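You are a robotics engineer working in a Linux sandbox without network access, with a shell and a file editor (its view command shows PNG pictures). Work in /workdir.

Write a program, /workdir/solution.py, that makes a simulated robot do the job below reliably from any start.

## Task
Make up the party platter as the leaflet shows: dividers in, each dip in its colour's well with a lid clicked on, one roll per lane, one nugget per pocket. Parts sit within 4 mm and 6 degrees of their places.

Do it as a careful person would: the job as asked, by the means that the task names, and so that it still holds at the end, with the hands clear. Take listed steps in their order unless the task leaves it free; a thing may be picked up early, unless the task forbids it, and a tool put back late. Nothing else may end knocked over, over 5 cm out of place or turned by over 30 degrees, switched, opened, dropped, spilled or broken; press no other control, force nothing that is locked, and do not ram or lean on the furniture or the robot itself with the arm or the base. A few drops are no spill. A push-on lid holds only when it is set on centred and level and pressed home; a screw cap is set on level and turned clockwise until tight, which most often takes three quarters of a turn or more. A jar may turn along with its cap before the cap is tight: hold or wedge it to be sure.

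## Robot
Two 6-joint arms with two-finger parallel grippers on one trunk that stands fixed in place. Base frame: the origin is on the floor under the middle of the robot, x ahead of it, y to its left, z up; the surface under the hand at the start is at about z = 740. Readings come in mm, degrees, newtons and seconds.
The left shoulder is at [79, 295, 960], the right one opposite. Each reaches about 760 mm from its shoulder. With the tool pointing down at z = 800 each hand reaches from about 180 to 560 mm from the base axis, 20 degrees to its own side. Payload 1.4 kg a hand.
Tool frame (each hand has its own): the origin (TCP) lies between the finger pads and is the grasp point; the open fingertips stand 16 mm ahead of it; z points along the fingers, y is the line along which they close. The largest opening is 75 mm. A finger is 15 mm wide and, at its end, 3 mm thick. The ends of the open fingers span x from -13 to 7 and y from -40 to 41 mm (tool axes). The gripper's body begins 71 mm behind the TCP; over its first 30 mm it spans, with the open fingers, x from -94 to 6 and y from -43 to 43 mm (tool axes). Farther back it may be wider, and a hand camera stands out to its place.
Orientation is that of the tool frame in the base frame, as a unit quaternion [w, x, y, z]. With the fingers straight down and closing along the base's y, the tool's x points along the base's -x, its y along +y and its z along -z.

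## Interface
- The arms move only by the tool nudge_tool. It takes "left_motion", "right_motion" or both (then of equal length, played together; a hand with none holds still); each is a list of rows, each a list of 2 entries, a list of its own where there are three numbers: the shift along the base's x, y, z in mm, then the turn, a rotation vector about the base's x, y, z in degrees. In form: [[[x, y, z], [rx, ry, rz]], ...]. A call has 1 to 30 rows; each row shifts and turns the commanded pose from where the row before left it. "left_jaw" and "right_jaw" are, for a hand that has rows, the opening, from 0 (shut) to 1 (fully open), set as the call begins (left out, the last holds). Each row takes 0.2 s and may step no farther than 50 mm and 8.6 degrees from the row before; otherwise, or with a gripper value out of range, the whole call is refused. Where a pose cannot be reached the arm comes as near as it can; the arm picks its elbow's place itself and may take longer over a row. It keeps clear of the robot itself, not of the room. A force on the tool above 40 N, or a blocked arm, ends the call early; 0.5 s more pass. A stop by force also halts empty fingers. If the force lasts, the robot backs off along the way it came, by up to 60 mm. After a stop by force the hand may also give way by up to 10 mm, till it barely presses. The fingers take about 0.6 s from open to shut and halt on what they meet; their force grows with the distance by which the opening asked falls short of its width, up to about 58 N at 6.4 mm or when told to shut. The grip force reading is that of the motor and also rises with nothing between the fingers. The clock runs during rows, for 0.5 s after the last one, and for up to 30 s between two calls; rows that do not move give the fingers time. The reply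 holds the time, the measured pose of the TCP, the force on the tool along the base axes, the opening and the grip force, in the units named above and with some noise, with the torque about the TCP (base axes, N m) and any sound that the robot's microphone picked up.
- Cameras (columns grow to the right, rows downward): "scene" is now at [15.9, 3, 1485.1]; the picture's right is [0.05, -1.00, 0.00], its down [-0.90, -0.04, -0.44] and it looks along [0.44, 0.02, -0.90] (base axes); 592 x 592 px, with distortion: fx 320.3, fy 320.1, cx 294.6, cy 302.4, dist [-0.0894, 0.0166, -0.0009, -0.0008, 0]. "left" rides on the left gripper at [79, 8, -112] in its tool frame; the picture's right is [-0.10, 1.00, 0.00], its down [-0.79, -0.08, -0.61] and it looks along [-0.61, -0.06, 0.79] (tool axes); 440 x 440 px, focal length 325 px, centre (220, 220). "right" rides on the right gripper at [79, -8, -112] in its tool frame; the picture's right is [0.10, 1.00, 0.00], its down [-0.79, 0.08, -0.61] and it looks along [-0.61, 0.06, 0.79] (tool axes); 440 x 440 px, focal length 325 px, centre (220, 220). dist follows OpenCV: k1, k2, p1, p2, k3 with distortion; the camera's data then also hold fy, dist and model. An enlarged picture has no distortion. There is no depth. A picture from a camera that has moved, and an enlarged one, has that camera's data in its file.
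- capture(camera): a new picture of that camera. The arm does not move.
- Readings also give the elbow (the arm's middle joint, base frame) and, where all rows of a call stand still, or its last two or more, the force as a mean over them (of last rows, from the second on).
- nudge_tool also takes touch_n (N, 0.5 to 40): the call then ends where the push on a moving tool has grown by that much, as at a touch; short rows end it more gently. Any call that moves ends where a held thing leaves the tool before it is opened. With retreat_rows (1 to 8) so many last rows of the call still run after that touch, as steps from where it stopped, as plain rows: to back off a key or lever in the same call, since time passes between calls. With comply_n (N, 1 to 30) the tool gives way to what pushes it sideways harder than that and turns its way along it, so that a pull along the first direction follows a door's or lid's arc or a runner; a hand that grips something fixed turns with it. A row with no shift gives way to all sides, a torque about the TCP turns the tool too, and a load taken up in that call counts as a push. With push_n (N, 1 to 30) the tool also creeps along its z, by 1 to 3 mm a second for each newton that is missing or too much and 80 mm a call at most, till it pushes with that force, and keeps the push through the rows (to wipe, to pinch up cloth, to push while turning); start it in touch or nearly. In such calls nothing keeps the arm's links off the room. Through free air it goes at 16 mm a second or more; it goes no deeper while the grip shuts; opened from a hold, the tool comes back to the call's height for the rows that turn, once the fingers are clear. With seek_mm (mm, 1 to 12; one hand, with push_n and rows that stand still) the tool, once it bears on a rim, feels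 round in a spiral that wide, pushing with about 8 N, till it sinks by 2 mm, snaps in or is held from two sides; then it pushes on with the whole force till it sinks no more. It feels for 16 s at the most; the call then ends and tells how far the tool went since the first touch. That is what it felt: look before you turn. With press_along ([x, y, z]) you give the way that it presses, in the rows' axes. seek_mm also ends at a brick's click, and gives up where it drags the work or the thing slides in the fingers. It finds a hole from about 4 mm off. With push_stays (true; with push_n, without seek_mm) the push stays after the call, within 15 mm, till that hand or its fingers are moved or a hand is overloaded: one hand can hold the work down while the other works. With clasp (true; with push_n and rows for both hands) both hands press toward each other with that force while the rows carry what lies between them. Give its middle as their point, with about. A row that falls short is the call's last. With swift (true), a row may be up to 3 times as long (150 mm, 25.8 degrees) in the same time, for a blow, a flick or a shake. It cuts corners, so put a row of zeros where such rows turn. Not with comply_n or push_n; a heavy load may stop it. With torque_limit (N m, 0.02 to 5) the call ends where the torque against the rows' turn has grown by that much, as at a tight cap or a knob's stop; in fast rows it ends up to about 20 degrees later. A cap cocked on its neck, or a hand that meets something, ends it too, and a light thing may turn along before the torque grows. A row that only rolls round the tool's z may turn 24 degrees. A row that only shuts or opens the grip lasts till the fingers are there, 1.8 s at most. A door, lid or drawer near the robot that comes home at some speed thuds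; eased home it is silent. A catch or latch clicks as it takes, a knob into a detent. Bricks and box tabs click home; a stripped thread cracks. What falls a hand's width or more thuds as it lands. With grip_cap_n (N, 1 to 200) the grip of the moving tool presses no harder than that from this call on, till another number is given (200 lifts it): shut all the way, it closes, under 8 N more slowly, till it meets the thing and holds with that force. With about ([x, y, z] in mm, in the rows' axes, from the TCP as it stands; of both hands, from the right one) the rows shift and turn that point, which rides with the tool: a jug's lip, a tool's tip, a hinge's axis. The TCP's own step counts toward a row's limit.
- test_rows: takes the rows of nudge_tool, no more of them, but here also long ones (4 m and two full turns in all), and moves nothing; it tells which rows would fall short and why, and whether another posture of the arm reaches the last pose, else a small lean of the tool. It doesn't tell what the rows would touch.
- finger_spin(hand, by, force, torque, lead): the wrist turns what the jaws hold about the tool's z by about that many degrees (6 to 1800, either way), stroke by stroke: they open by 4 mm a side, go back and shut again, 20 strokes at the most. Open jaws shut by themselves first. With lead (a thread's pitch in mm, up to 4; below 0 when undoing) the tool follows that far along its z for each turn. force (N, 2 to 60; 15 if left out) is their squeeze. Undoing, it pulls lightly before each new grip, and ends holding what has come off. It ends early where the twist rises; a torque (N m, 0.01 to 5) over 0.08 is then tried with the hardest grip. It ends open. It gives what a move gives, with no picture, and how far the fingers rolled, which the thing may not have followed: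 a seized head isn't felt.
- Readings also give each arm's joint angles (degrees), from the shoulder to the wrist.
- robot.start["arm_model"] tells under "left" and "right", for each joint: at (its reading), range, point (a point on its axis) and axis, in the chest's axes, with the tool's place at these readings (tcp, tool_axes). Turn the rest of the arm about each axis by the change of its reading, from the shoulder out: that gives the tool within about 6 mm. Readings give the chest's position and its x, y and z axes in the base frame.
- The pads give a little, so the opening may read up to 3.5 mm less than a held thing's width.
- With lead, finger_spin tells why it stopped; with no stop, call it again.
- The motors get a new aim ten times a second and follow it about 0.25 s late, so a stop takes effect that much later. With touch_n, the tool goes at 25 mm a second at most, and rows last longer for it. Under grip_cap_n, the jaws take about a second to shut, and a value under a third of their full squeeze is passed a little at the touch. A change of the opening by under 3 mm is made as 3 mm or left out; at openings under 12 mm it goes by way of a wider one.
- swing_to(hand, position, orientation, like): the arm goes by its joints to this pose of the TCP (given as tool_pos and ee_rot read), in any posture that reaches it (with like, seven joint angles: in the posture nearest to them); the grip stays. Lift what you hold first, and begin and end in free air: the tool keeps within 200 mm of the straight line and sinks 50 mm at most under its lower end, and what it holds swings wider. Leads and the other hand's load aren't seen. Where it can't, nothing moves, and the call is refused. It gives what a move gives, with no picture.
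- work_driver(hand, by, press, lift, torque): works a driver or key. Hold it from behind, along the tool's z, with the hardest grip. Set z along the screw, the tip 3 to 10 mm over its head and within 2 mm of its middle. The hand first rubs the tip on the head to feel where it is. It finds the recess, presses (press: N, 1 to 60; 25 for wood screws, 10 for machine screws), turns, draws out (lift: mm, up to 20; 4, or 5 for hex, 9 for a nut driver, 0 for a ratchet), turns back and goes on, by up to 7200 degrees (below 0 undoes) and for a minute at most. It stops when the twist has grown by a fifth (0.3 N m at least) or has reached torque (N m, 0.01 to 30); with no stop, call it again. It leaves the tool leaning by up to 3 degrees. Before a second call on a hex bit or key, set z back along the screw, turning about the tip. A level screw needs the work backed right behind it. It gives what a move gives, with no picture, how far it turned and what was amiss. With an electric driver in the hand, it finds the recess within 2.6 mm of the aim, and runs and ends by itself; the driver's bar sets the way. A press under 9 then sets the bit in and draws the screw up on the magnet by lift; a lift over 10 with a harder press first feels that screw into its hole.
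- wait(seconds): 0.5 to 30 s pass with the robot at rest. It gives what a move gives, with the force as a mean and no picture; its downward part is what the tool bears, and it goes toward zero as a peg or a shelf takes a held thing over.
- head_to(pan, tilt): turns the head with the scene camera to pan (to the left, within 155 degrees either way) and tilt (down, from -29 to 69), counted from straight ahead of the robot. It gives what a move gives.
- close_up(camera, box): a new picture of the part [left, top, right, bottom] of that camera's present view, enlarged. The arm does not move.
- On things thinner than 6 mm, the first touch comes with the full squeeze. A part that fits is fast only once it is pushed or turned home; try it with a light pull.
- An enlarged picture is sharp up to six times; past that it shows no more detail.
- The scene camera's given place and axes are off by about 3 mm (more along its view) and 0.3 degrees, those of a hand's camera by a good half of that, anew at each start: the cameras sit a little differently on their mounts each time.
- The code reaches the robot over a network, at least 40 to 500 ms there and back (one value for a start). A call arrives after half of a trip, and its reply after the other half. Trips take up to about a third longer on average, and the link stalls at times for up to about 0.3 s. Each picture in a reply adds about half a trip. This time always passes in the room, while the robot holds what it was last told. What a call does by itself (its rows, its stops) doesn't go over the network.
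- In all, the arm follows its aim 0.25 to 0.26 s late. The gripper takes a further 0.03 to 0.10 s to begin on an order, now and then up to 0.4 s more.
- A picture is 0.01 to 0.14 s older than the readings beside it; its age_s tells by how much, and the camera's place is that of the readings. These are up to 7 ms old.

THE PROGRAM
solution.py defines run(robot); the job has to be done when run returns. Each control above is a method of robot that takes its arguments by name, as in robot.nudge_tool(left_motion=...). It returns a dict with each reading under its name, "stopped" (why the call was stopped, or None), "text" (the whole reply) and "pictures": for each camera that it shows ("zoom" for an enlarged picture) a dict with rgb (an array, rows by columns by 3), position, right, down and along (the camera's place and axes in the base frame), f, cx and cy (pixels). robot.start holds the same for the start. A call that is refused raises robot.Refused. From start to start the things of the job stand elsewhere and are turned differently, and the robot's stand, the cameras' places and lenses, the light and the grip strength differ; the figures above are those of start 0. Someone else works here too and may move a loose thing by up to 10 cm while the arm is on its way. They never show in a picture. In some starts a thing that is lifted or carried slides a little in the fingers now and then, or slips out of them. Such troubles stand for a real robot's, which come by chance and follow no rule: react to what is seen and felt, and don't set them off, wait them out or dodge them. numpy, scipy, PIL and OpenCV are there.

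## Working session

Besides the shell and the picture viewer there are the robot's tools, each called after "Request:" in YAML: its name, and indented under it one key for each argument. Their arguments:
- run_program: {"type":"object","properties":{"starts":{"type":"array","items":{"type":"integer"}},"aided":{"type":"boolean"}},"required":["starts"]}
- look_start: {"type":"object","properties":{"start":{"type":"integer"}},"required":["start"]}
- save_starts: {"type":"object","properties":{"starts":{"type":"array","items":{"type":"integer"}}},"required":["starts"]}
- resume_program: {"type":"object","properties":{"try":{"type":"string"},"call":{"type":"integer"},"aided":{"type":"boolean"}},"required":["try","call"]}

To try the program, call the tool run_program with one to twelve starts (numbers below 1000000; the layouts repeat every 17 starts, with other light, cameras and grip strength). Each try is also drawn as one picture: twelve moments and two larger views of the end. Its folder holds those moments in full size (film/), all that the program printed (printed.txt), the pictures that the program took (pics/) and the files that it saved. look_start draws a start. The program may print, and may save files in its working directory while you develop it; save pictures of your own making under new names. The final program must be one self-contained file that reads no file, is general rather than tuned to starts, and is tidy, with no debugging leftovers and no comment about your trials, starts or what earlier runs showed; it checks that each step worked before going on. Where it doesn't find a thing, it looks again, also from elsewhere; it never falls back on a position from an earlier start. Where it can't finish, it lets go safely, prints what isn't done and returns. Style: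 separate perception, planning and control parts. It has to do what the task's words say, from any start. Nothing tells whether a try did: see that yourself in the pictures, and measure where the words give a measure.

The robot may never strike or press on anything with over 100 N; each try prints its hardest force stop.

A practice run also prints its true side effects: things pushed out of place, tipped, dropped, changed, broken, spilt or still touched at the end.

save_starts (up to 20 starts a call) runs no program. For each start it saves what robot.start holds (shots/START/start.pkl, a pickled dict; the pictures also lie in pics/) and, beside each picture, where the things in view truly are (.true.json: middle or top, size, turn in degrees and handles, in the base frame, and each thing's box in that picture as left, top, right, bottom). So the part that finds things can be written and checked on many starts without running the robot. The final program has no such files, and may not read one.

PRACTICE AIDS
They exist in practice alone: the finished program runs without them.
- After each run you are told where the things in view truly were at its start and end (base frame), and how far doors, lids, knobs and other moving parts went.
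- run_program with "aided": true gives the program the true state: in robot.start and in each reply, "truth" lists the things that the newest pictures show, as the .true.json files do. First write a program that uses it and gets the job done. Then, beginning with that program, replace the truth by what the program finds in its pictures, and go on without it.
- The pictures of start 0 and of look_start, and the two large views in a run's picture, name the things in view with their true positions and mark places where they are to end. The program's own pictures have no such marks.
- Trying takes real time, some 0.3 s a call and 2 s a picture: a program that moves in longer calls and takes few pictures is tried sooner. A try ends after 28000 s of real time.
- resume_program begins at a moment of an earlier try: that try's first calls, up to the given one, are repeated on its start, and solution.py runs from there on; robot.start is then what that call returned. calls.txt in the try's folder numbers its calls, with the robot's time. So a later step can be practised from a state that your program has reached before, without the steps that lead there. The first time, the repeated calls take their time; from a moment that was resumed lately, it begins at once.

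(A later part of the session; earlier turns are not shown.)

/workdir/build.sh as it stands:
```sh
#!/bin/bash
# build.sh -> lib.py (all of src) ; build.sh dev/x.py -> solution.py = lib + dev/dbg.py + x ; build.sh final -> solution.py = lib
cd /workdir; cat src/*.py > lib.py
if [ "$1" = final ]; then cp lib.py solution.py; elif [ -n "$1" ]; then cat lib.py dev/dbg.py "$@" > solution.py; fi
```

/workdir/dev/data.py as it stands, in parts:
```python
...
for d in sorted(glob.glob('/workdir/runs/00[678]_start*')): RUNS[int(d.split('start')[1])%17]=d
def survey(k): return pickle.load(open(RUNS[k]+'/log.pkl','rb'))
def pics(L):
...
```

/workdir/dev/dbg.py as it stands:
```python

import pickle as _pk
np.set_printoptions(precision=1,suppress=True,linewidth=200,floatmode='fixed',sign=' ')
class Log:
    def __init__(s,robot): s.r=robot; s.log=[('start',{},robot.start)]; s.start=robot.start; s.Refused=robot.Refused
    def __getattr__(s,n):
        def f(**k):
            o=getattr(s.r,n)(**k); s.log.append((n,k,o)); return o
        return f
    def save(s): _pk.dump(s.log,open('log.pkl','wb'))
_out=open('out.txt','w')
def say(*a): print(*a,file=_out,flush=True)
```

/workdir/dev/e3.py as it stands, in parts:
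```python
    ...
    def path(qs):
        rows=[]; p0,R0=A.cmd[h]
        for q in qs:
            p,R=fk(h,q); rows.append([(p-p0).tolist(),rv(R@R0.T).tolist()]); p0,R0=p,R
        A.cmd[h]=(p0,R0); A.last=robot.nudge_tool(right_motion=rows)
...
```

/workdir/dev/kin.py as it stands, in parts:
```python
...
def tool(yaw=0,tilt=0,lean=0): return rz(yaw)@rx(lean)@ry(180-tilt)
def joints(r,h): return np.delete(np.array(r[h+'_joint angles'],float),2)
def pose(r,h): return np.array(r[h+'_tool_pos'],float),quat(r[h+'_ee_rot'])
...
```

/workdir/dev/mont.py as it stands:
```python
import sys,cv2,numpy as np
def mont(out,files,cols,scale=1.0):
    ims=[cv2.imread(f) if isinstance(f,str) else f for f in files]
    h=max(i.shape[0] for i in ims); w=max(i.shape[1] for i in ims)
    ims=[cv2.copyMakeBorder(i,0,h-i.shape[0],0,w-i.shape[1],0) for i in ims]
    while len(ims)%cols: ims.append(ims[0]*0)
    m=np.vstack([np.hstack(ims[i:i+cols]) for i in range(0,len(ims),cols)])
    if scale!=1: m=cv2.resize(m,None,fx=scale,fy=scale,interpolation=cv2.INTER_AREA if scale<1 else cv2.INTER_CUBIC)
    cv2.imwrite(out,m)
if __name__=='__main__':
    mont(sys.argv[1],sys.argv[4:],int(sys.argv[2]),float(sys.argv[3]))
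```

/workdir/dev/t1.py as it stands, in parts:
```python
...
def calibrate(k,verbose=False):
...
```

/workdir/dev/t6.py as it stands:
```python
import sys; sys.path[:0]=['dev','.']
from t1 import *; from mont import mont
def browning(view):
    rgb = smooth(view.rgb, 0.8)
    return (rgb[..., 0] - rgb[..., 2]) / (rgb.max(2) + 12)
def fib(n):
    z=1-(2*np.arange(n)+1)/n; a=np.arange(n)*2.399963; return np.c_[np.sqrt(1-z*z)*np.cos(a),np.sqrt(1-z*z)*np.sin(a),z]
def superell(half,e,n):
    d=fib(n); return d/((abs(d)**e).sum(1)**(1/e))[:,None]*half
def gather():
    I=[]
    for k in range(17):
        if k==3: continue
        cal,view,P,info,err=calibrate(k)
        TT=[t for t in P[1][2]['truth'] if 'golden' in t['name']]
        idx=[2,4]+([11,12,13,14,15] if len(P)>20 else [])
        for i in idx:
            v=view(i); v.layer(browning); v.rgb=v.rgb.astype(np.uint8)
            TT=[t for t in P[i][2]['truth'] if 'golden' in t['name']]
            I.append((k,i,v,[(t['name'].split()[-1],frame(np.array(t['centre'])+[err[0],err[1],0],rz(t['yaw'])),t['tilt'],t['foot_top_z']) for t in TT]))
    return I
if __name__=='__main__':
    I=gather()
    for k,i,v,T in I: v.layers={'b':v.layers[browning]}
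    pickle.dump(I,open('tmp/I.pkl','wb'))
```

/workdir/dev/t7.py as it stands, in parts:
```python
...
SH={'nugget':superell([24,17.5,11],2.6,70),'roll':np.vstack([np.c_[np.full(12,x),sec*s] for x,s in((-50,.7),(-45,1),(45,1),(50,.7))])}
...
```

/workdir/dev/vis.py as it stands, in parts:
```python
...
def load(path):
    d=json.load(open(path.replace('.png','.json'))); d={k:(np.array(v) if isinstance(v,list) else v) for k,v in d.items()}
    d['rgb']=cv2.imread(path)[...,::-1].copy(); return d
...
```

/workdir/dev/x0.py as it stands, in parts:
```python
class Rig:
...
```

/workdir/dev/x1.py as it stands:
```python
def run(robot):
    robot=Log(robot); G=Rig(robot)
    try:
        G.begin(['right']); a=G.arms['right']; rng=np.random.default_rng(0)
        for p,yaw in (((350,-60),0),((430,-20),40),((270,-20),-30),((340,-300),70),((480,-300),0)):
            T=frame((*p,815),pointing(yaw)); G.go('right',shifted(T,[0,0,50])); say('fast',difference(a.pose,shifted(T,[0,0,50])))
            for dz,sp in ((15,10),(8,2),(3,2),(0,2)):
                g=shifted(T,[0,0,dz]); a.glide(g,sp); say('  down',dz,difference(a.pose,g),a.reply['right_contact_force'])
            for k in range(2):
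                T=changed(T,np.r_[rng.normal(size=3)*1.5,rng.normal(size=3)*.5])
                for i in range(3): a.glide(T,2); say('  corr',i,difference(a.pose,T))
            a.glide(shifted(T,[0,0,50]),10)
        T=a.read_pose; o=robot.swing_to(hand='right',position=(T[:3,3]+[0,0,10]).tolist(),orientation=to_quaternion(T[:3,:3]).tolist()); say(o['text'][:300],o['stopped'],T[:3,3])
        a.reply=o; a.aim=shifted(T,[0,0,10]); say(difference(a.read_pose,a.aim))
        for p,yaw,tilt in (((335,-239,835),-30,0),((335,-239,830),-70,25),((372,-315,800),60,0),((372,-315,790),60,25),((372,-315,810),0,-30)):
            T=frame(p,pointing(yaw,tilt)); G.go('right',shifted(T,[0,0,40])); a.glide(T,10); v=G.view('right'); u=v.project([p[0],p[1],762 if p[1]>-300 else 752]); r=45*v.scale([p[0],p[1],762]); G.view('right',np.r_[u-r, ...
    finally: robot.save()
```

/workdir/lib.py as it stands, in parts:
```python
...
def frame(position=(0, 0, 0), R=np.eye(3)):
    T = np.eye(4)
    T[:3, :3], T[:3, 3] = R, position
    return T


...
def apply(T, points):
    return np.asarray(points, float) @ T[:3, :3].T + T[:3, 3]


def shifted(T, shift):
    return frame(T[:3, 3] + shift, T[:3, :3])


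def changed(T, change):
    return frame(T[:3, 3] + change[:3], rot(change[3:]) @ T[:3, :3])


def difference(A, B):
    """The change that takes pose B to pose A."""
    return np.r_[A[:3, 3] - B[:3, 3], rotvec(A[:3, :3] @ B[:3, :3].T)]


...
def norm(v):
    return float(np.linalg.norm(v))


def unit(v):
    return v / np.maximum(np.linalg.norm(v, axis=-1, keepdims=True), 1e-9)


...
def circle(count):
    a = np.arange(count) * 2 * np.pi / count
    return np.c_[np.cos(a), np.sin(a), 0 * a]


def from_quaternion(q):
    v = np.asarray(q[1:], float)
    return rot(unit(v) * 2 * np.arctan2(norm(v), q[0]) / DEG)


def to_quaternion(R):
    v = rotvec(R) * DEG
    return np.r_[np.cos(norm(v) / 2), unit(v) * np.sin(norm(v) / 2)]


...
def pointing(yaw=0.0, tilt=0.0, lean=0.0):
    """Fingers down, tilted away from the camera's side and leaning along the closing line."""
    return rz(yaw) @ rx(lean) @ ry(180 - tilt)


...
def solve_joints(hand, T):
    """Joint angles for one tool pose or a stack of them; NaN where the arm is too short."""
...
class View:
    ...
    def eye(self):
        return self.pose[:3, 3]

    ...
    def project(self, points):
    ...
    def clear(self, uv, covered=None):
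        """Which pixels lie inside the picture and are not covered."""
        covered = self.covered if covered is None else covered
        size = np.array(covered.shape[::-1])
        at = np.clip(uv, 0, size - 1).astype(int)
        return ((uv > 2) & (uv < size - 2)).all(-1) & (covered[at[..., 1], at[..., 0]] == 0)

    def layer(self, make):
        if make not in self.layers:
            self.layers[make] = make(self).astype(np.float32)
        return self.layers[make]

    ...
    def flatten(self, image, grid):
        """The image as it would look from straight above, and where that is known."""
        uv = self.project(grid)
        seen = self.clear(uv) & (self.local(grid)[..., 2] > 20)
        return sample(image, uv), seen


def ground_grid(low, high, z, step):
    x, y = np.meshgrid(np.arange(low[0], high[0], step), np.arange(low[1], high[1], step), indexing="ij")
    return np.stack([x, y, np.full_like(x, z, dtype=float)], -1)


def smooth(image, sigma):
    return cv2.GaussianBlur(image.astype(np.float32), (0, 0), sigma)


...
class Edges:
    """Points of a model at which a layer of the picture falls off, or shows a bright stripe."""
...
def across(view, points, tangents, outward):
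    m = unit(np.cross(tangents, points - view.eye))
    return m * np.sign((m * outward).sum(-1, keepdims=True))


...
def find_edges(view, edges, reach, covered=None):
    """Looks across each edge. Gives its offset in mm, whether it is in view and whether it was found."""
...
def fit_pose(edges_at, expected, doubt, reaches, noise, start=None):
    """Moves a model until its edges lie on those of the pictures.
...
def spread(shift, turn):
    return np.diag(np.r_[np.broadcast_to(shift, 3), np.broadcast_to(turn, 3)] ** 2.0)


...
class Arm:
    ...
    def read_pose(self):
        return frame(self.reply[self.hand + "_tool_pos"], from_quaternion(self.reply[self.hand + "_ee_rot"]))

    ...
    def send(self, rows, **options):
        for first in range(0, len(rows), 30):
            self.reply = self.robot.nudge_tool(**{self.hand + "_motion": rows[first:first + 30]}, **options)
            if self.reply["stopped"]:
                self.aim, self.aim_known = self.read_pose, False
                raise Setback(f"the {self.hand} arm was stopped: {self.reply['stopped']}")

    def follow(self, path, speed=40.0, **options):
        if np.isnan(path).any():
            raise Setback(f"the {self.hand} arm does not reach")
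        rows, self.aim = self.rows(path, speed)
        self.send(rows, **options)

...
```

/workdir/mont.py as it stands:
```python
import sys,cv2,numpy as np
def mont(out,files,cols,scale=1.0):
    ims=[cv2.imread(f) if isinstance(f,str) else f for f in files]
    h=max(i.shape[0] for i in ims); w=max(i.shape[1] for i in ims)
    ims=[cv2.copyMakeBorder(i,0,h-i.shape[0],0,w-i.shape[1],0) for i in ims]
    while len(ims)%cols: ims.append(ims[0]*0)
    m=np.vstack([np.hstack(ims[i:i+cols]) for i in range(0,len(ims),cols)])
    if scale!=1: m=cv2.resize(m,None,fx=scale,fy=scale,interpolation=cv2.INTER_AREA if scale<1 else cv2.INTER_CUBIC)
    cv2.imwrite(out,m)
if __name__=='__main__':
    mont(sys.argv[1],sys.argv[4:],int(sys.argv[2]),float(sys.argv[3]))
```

View /workdir/tmp/a.png

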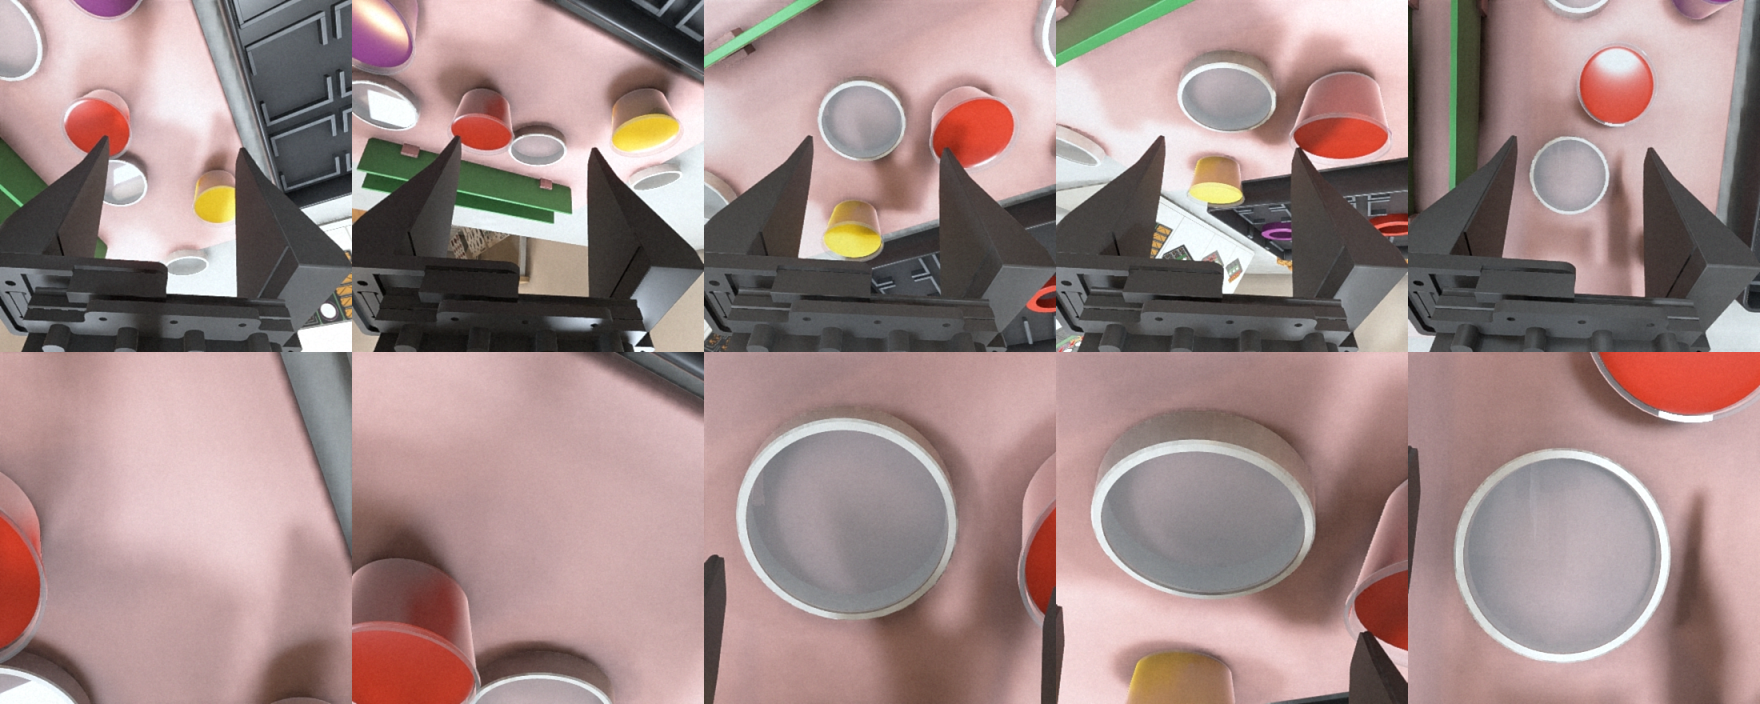

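```bash
cd /workdir; cat > dev/t9.py <<'E'
import sys; sys.path[:0]=['dev','.']
from lib import *; import pickle
np.set_printoptions(precision=2,suppress=True,linewidth=200,floatmode='fixed',sign=' ')
def rd(o,h): return frame(o[h+'_tool_pos'],from_quaternion(o[h+'_ee_rot']))
L=pickle.load(open(sys.argv[1]+'/log.pkl','rb')); h='right'
c=rd(L[0][2],h); q0=cq0=solve_joints(h,c); out=[]
for n,kw,o in L[1:]:
    if n=='swing_to': break
    if n=='nudge_tool' and h+'_motion' in kw:
        for a,b in kw[h+'_motion']: c=changed(c,np.r_[a,b])
        cq=solve_joints(h,c); q=solve_joints(h,rd(o,h)); out.append((len(kw[h+'_motion']),cq-cq0,q-q0,cq-q,q-np.delete(o[h+'_joint angles'],2))); q0,cq0=q,cq
for n,a,b,l,e in out[int(sys.argv[2]):int(sys.argv[3])]: print('%2d dc'%n,a.clip(-9,9),'dq',b.clip(-9,9),'lag',l)
print(np.std([o[4] for o in out],0))
E
python3 dev/t9.py runs/009_start17 19 45
```

```text
 4 dc [ 0.22 -1.99  9.00 -9.00 -0.29 -0.42] dq [ 0.20 -0.87  9.00 -8.86 -0.33 -0.63] lag [ 0.18 -0.63  0.75 -0.54 -0.24 -0.25]
 4 dc [ 0.00 -0.05  1.83 -1.95  0.00  0.72] dq [-0.16 -0.35  2.13 -2.07 -0.14  0.42] lag [ 0.34 -0.33  0.46 -0.43 -0.10  0.05]
 6 dc [ 0.17  1.04  0.63 -0.92  0.53 -0.49] dq [ 0.36  0.92  0.21 -0.48  0.14 -0.21] lag [ 0.15 -0.22  0.88 -0.87  0.30 -0.23]
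 3 dc [-0.52 -0.72  0.94 -1.05  0.00 -0.00] dq [-0.25 -0.24  0.78 -1.12  0.08 -0.15] lag [-0.11 -0.69  1.04 -0.80  0.22 -0.08]
 4 dc [ 0.71 -1.36  2.87 -1.46  0.45  1.01] dq [ 0.35 -1.11  2.71 -1.44  0.07  0.61] lag [ 0.25 -0.94  1.20 -0.81  0.60  0.32]
 1 dc [ 0.07 -0.25  0.16  0.00  0.35 -0.00] dq [ 0.10 -0.55  0.77 -0.36  0.65  0.10] lag [ 0.21 -0.65  0.60 -0.45  0.30  0.22]
 2 dc [ 0.00  1.24 -1.60  1.10 -0.82  0.00] dq [-0.00  0.93 -2.23  1.73 -0.51  0.11] lag [ 0.21 -0.33  1.22 -1.08 -0.01  0.11]
 3 dc [-0.00 -1.38  2.68 -2.55 -0.34 -0.67] dq [ 0.09 -0.76  2.86 -2.73 -0.39 -0.38] lag [ 0.12 -0.96  1.04 -0.91  0.04 -0.17]
 6 dc [-0.43 -0.46 -1.62  1.38  0.47 -0.00] dq [-0.21 -0.82 -1.35  1.05  0.26 -0.12] lag [-0.09 -0.59  0.77 -0.57  0.25 -0.06]
 8 dc [ 0.36  1.26  1.17 -0.87  0.00  0.50] dq [ 0.14  0.45  1.42 -1.02 -0.04  0.51] lag [ 0.13  0.22  0.52 -0.43  0.29 -0.07]
11 dc [-0.42 -0.87 -9.00  9.00 -0.00 -0.56] dq [-0.20 -0.50 -9.00  9.00  0.15 -0.10] lag [-0.09 -0.15  0.66 -0.49  0.13 -0.53]
10 dc [ 8.51 -9.00  9.00 -9.00 -0.48  9.00] dq [ 8.32 -9.00  9.00 -9.00 -0.41  9.00] lag [ 0.09 -0.33  0.65 -0.68  0.07  0.22]
 6 dc [ 0.25  3.59  4.52 -7.88 -0.00  0.32] dq [ 0.27  3.07  4.48 -7.86  0.09  0.63] lag [ 0.07  0.19  0.69 -0.70 -0.02 -0.09]
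 4 dc [-0.35  0.76  0.69 -1.43  0.00 -0.49] dq [-0.18  0.50  1.06 -1.66 -0.05 -0.07] lag [-0.09  0.45  0.32 -0.47  0.03 -0.50]
 3 dc [ 0.37  0.71  0.09 -0.77  0.00 -0.24] dq [ 0.05  0.80  0.36 -0.75 -0.04 -0.42] lag [ 0.23  0.35  0.05 -0.49  0.08 -0.33]
 2 dc [ 0.05  0.25 -0.00 -0.62 -0.00  0.76] dq [ 0.12  0.47 -0.12 -0.60 -0.01  0.48] lag [ 0.16  0.14  0.17 -0.50  0.08 -0.05]
 2 dc [-0.00  0.37 -0.98  1.01  0.73 -0.52] dq [ 0.17  0.21 -0.88  0.72  0.67 -0.18] lag [-0.01  0.30  0.08 -0.21  0.15 -0.38]
 2 dc [-0.32 -0.00  0.75 -0.51 -0.47 -0.13] dq [-0.12 -0.03  0.69 -0.25 -0.30 -0.01] lag [-0.21  0.34  0.13 -0.47 -0.02 -0.51]
 4 dc [-0.00  0.00 -0.75 -0.26  0.47 -0.13] dq [-0.18  0.12 -0.88 -0.12  0.19 -0.52] lag [-0.03  0.22  0.27 -0.61  0.26 -0.13]
 3 dc [ 0.38 -1.05  1.27 -0.53 -0.73  0.61] dq [ 0.23 -0.71  1.40 -0.78 -0.31  0.56] lag [ 0.12 -0.12  0.13 -0.36 -0.17 -0.08]
 2 dc [-0.36  0.80 -0.75  0.91  0.00 -0.50] dq [-0.19  0.14 -0.35  0.62 -0.04 -0.18] lag [-0.05  0.54 -0.27 -0.07 -0.12 -0.39]
 4 dc [ 0.36  0.24  0.75 -0.40  0.00 -0.14] dq [ 0.20  0.38  0.27 -0.19 -0.14 -0.38] lag [ 0.10  0.40  0.21 -0.28  0.02 -0.16]
10 dc [-0.46 -6.03 -5.91  9.00  0.47  0.54] dq [-0.35 -5.16 -5.85  9.00  0.20  0.48] lag [-0.00 -0.47  0.16 -0.33  0.29 -0.09]
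14 dc [-9.00 -9.00  9.00 -4.33  0.11 -9.00] dq [-9.00 -9.00  9.00 -4.50  0.49 -9.00] lag [-0.15  0.18 -0.03 -0.16 -0.09 -0.34]
 6 dc [-0.16  4.30  4.38 -8.24  0.00 -0.33] dq [ 0.02  4.00  4.12 -8.02  0.05  0.03] lag [-0.33  0.48  0.22 -0.38 -0.14 -0.70]
 5 dc [-0.15  1.10  0.68 -1.83 -0.22 -0.35] dq [-0.29  1.36  0.55 -1.62 -0.10 -0.60] lag [-0.20  0.21  0.36 -0.59 -0.26 -0.44]
[ 0.04  0.07  0.09  0.07  0.05  0.05]
```

```bash
cd /workdir; cat > dev/x1.py <<'E'
def run(robot):
    robot=Log(robot); G=Rig(robot)
    try:
        a=G.arms['right']; rng=np.random.default_rng(0)
        T=frame((330,-250,950),pointing()); a.reply=robot.swing_to(hand='right',position=T[:3,3].tolist(),orientation=to_quaternion(T[:3,:3]).tolist()); a.aim=T
        def to(T,sp): 
            s=a.aim; w=difference(T,s); n=int(norm(w[:3])/12)+1; a.follow([solve_joints('right',changed(s,w*k/n)) for k in range(1,n+1)],sp)
        E={}
        def rec(k,g): E.setdefault(k,[]).append(difference(a.read_pose,g))
        for p,yaw in (((350,-60),0),((430,-20),40),((270,-20),-30),((340,-300),70),((480,-300),0),((400,-100),20),((300,-150),-40),((400,-400),-20)):
            T=frame((*p,835),pointing(yaw))
            for mode in 'abc':
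                g=shifted(T,[0,0,50]); a.follow([solve_joints('right',g)]); rec('fast',g)
                if mode=='a':
                    g=shifted(T,[0,0,15]); to(g,8); rec('a15',g)
                    for t in (1,3): a.reply=robot.wait(seconds=t); rec('await%d'%t,g)
                    to(T,2); rec('a0 open',T)
                    for i in range(3): to(changed(a.aim,difference(T,a.read_pose)),2); rec('a int%d'%i,T)
                if mode=='b':
                    g=shifted(T,[0,0,15]); to(g,8)
                    for dz in (8,3,0): g=shifted(T,[0,0,dz]); to(changed(a.aim,difference(g,a.read_pose)),2); rec('b%d'%dz,g)
                    g=changed(T,np.r_[rng.normal(size=3)*1.5,rng.normal(size=3)*.5])
                    for i in range(3): to(changed(a.aim,difference(g,a.read_pose)*(1,.8,.8)[i]),2); rec('b corr%d'%i,g)
                if mode=='c':
                    D=np.array([.25,.5,-.55,.45,.4,.35]); g=shifted(T,[0,0,12]); to(g,10); q=solve_joints('right',g)
                    a.follow([q+D*k*(-1)**j for j,k in enumerate(np.linspace(1.8,.4,10))]+[q],40); rec('c wig',g)
                    q=solve_joints('right',T); dq=q-solve_joints('right',g); a.follow([q+np.clip(dq*2,-1,1)*np.where(dq>0,a.LAG_RISING,a.LAG_FALLING)],2); rec('c down',T)
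        for k,v in E.items(): v=np.array(v); say('%9s'%k,v.mean(0),v.std(0),abs(v).max(0))
    finally: robot.save()
E
./build.sh dev/x0.py dev/x1.py
```

```text
(no output)
```

Request:
run_program:
  starts: [17]
  aided: true

```text
start 17: the program ran to its end; ended at 263 s after 161 calls; force stops 0; side effects: none; picture: runs/010_start17/film.png
truly, at the start (base frame, mm): party platter middle [350.0, -16.0, 755.0], turned -90.0 degrees; platter divider middle [345.0, -393.0, 767.0], turned -90.0 degrees; platter divider middle [345.0, -439.0, 767.0], turned -90.0 degrees; golden spring roll middle [177.0, 400.0, 760.0], turned 90.0 degrees; golden spring roll middle [239.0, 393.0, 760.0], turned 90.0 degrees; golden spring roll middle [316.0, 351.0, 760.0], turned -89.0 degrees; golden spring roll middle [374.0, 357.0, 760.0], turned -93.0 degrees; golden spring roll middle [432.0, 351.0, 760.0], turned -88.0 degrees; golden spring roll middle [490.0, 357.0, 760.0], turned -91.0 degrees; golden nugget middle [217.0, 282.0, 759.0], turned -3.0 degrees; golden nugget middle [254.0, 195.0, 759.0], turned -100.0 degrees; golden nugget middle [316.0, 220.0, 759.0], turned 92.0 degrees; golden nugget middle [374.0, 228.0, 759.0], turned -87.0 degrees; golden nugget middle [626.0, 238.0, 751.0], turned -133.0 degrees; golden nugget middle [490.0, 228.0, 759.0], turned -94.0 degrees; chilli dip cup middle [335.0, -239.0, 764.0], turned -90.0 degrees
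truly, at the end (base frame, mm): party platter middle [350.0, -16.0, 755.0], turned -90.0 degrees; platter divider middle [345.0, -393.0, 767.0], turned -90.0 degrees; platter divider middle [345.0, -439.0, 767.0], turned -90.0 degrees; golden spring roll middle [177.0, 400.0, 760.0], turned 90.0 degrees; golden spring roll middle [239.0, 393.0, 760.0], turned 90.0 degrees; golden spring roll middle [316.0, 351.0, 760.0], turned -89.0 degrees; golden spring roll middle [374.0, 357.0, 760.0], turned -93.0 degrees; golden spring roll middle [432.0, 351.0, 760.0], turned -88.0 degrees; golden spring roll middle [490.0, 357.0, 760.0], turned -91.0 degrees; golden nugget middle [217.0, 282.0, 759.0], turned -3.0 degrees; golden nugget middle [254.0, 195.0, 759.0], turned -100.0 degrees; golden nugget middle [316.0, 220.0, 759.0], turned 92.0 degrees; golden nugget middle [374.0, 228.0, 759.0], turned -87.0 degrees; golden nugget middle [626.0, 238.0, 751.0], turned -133.0 degrees; golden nugget middle [490.0, 228.0, 759.0], turned -94.0 degrees; chilli dip cup middle [335.0, -239.0, 764.0], turned -90.0 degrees
```

```bash
cd /workdir; cat runs/010_start17/out.txt
```

```text
     fast [-1.1 -0.9 -1.9 -0.1  0.3  0.0] [ 1.0  0.8  1.5  0.2  0.3  0.2] [ 2.5  2.3  3.8  0.5  0.8  0.5]
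      a15 [ 0.3 -0.2  2.3 -0.0 -0.2 -0.0] [ 0.5  0.5  1.6  0.3  0.3  0.3] [ 1.3  0.9  4.2  0.4  0.5  0.5]
   await1 [ 0.3 -0.3  2.4 -0.0 -0.2 -0.0] [ 0.5  0.5  1.6  0.3  0.3  0.2] [ 1.0  1.0  4.1  0.4  0.5  0.5]
   await3 [ 0.1 -0.3  2.2 -0.1 -0.1 -0.0] [ 0.6  0.4  1.6  0.2  0.2  0.2] [ 0.9  1.0  4.0  0.4  0.4  0.4]
  a0 open [ 0.7  0.0  2.3  0.0 -0.2 -0.0] [ 0.6  0.4  1.2  0.3  0.2  0.2] [ 1.6  0.8  3.9  0.4  0.5  0.4]
   a int0 [-0.4 -0.2 -0.7 -0.0 -0.0  0.0] [ 0.5  0.5  0.8  0.1  0.1  0.2] [ 1.1  1.0  2.8  0.2  0.3  0.2]
   a int1 [-0.8 -0.4 -1.3 -0.1  0.2 -0.0] [ 0.7  0.5  0.7  0.1  0.2  0.2] [ 1.6  1.2  2.2  0.2  0.5  0.3]
   a int2 [ 0.1 -0.2 -0.5  0.0  0.1 -0.0] [ 0.5  0.7  1.1  0.2  0.1  0.2] [ 1.0  1.4  2.3  0.3  0.2  0.3]
       b8 [ 0.0 -0.1 -0.1 -0.0 -0.0 -0.1] [ 0.3  0.5  0.6  0.1  0.1  0.1] [ 0.6  1.3  1.1  0.2  0.1  0.4]
       b3 [-0.3 -0.3 -0.3 -0.0  0.1 -0.0] [ 0.4  0.6  0.3  0.1  0.2  0.2] [ 1.1  1.3  0.7  0.1  0.5  0.4]
       b0 [ 0.2 -0.1  0.2  0.0 -0.0  0.1] [ 0.6  0.4  0.8  0.1  0.2  0.1] [ 1.4  0.8  2.1  0.1  0.3  0.2]
  b corr0 [-0.1  0.2 -1.2  0.0  0.1 -0.0] [ 0.9  0.4  1.5  0.4  0.2  0.2] [ 1.6  1.2  3.9  0.6  0.4  0.4]
  b corr1 [-0.4 -0.2 -1.1 -0.1  0.1 -0.0] [ 0.7  0.5  1.4  0.2  0.2  0.2] [ 1.2  1.0  3.6  0.3  0.4  0.3]
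  b corr2 [-0.7 -0.3 -1.0 -0.1  0.2  0.1] [ 0.6  0.3  0.8  0.2  0.1  0.1] [ 1.2  0.8  2.1  0.5  0.4  0.2]
    c wig [-0.6 -0.5  0.2  0.0  0.1 -0.0] [ 0.6  0.4  1.2  0.1  0.2  0.1] [ 1.2  1.3  2.9  0.1  0.3  0.2]
   c down [-2.1 -0.6 -0.8 -0.1  0.3  0.0] [ 0.6  1.2  0.9  0.2  0.2  0.1] [ 2.9  2.4  2.3  0.5  0.7  0.2]
```

```bash
cd /workdir; python3 mont.py tmp/a.png 4 0.9 runs/004_start0/pics/{045_right,046_zoom,054_right,055_zoom}.png
```

```text
(no output)
```

View /workdir/tmp/a.png

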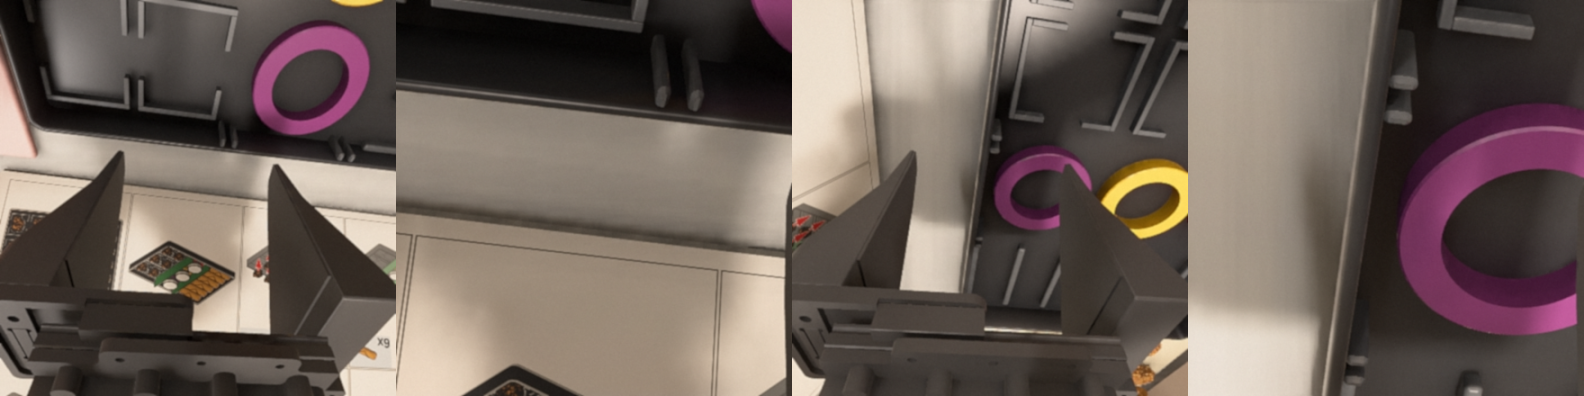

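```bash
cd /workdir; cat > dev/t10.py <<'E'
import sys; sys.path[:0]=['dev','.']
from t1 import *; from mont import mont
np.set_printoptions(precision=2)
def whiteness(view): return np.log(smooth(view.rgb.min(2),0.6)+20)
def ring(v,T,r,side,layer,least):
    c=circle(48); o=c@T[:3,:3].T; P=apply(T,c*r); return Edges(P,across(v,P,np.cross(T[:3,2],o),o*side),layer,least)
def peaks(v,kind):
    g=ground_grid((200,-460),(560,-100),758 if kind=='lid' else 775,1.); a=ground_grid((-36,-36),(37,37),0,1.); r=np.hypot(a[...,0],a[...,1])
    if kind=='lid': im=v.flatten(v.layer(whiteness),g)[0]; b=(abs(r-26.5)<1.3); o=(abs(r-26.5)<5)&(abs(r-26.5)>2.5)
    else: im=v.flatten(v.layer(colourfulness),g)[0]; b=(r<22)&(r>14); o=(r>26)&(r<33)
    s=cv2.filter2D(im,-1,(b/b.sum()-o/o.sum()).astype(np.float32)); out=[]
    for i in range(2):
        j=np.unravel_index(s.argmax(),s.shape); out.append(g[j]); s[np.linalg.norm(g-g[j],axis=2)<45]=-9
    return out
R={'lid':[],'cup':[]}
for k in (0,1,5,6,7,8,9,10,11,12,13,14,15,16):
    cal,view,P,info,err=calibrate(k); V=[view(i) for i in (3,16,23,24,25)]
    for kind in R:
        for p in peaks(V[0],kind):
            T=frame(p); rad=np.array([28,25.] if kind=='lid' else [23.5]); sides=[1,-1]; ly,le=(whiteness,.03) if kind=='lid' else (colourfulness,.04)
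            ok=[v for v in V if v.clear(v.project(apply(T,circle(20)*28))).mean()>.8 and norm(v.eye-p)<(2000 if v.camera=='scene' else 260)]
            if len(ok)<3: continue
            Z=[]
            for v in ok:
                Tv=T; rv=rad.copy()
                for reach in (3,2,1.2,1.2):
                    Tv=fit_pose(lambda T:[(v,ring(v,T,r,s,ly,le),None) for r,s in zip(rv,sides)],T,spread([5,5,.01],.01),(reach,),.4,Tv).pose
                    for i in range(len(rv)):
                        e=ring(v,Tv,rv[i],sides[i],ly,le); o,vis,f=find_edges(v,e,reach); c=(e.outward*unit(e.points-Tv[:3,3])).sum(1)
                        if f.sum()>10: rv[i]+=np.median(o[f]/c[f])
                Z.append((v,Tv[:3,3],rv))
            A=sum(np.eye(3)-np.outer(*[unit(c-v.eye)]*2) for v,c,r in Z); b=sum((np.eye(3)-np.outer(*[unit(c-v.eye)]*2))@v.eye for v,c,r in Z); c3=np.linalg.solve(A,b)
            rr=[r*norm(c3-v.eye)/norm(c-v.eye) for v,c,r in Z]; R[kind].append(np.r_[c3[2],rr[0],np.mean(rr[1:],0)])
for kind,a in R.items(): a=np.array(a); print(kind,len(a),np.median(a,0),1.48*np.median(abs(a-np.median(a,0)),0))
V=pickle.load(open('tmp/SH.pkl','rb'))['nugget']
from scipy.spatial import ConvexHull
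V=V[ConvexHull(V).vertices]
while len(V)>44:
    loss=[-ConvexHull(np.delete(V,i,0)).volume for i in range(len(V))]; V=np.delete(V,int(np.argmin(loss)),0)
print(len(V),ConvexHull(V).volume); print((np.round(V*2)/2).tolist())
E
python3 dev/t10.py
```

```text
lid 12 [ 756.63   28.72   26.04   28.75   26.16] [ 0.63  0.08  0.05  0.13  0.13]
cup 4 [ 774.95   23.55   23.18] [ 0.80  0.05  0.18]
44 20984.378253275467
[[4.0, 0.0, 11.0], [-5.5, 3.5, 11.0], [1.0, -7.0, 10.5], [6.5, 6.0, 9.5], [-12.5, -1.5, 10.5], [12.0, -5.5, 10.0], [-4.0, 10.0, 8.5], [15.0, 4.0, 7.5], [7.5, -12.5, 8.0], [6.0, 12.5, 6.0], [-16.0, -7.0, 6.0], [0.0, -16.0, 5.0], [16.5, 11.0, 3.0], [-21.0, 1.0, 3.5], [18.0, -14.5, 3.5], [-2.0, 18.0, 3.0], [-18.0, -15.0, -0.5], [5.0, -17.5, 3.5], [10.5, 15.5, 2.0], [24.5, -8.0, 2.0], [-10.5, 16.0, 0.5], [21.5, 12.0, -2.0], [-23.0, 2.5, -1.5], [5.0, 18.0, 0.0], [-21.5, -12.5, -2.0], [-24.0, -0.5, -1.0], [23.5, -11.0, -4.5], [-4.5, 17.5, -4.5], [-16.0, -15.0, -6.5], [23.5, 6.5, -5.5], [5.5, -17.5, -5.0], [-23.0, -6.5, -7.0], [24.0, -8.5, -7.0], [-7.5, 16.0, -8.0], [-3.5, -15.5, -8.5], [21.5, 14.0, -8.0], [-23.5, 3.0, -7.0], [15.0, -15.0, -7.0], [16.0, -6.5, -9.0], [-7.0, -12.0, -11.0], [-13.0, 3.5, -10.0], [3.0, 8.0, -10.5], [7.0, -1.0, -11.0], [-2.5, 2.5, -11.0]]
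```

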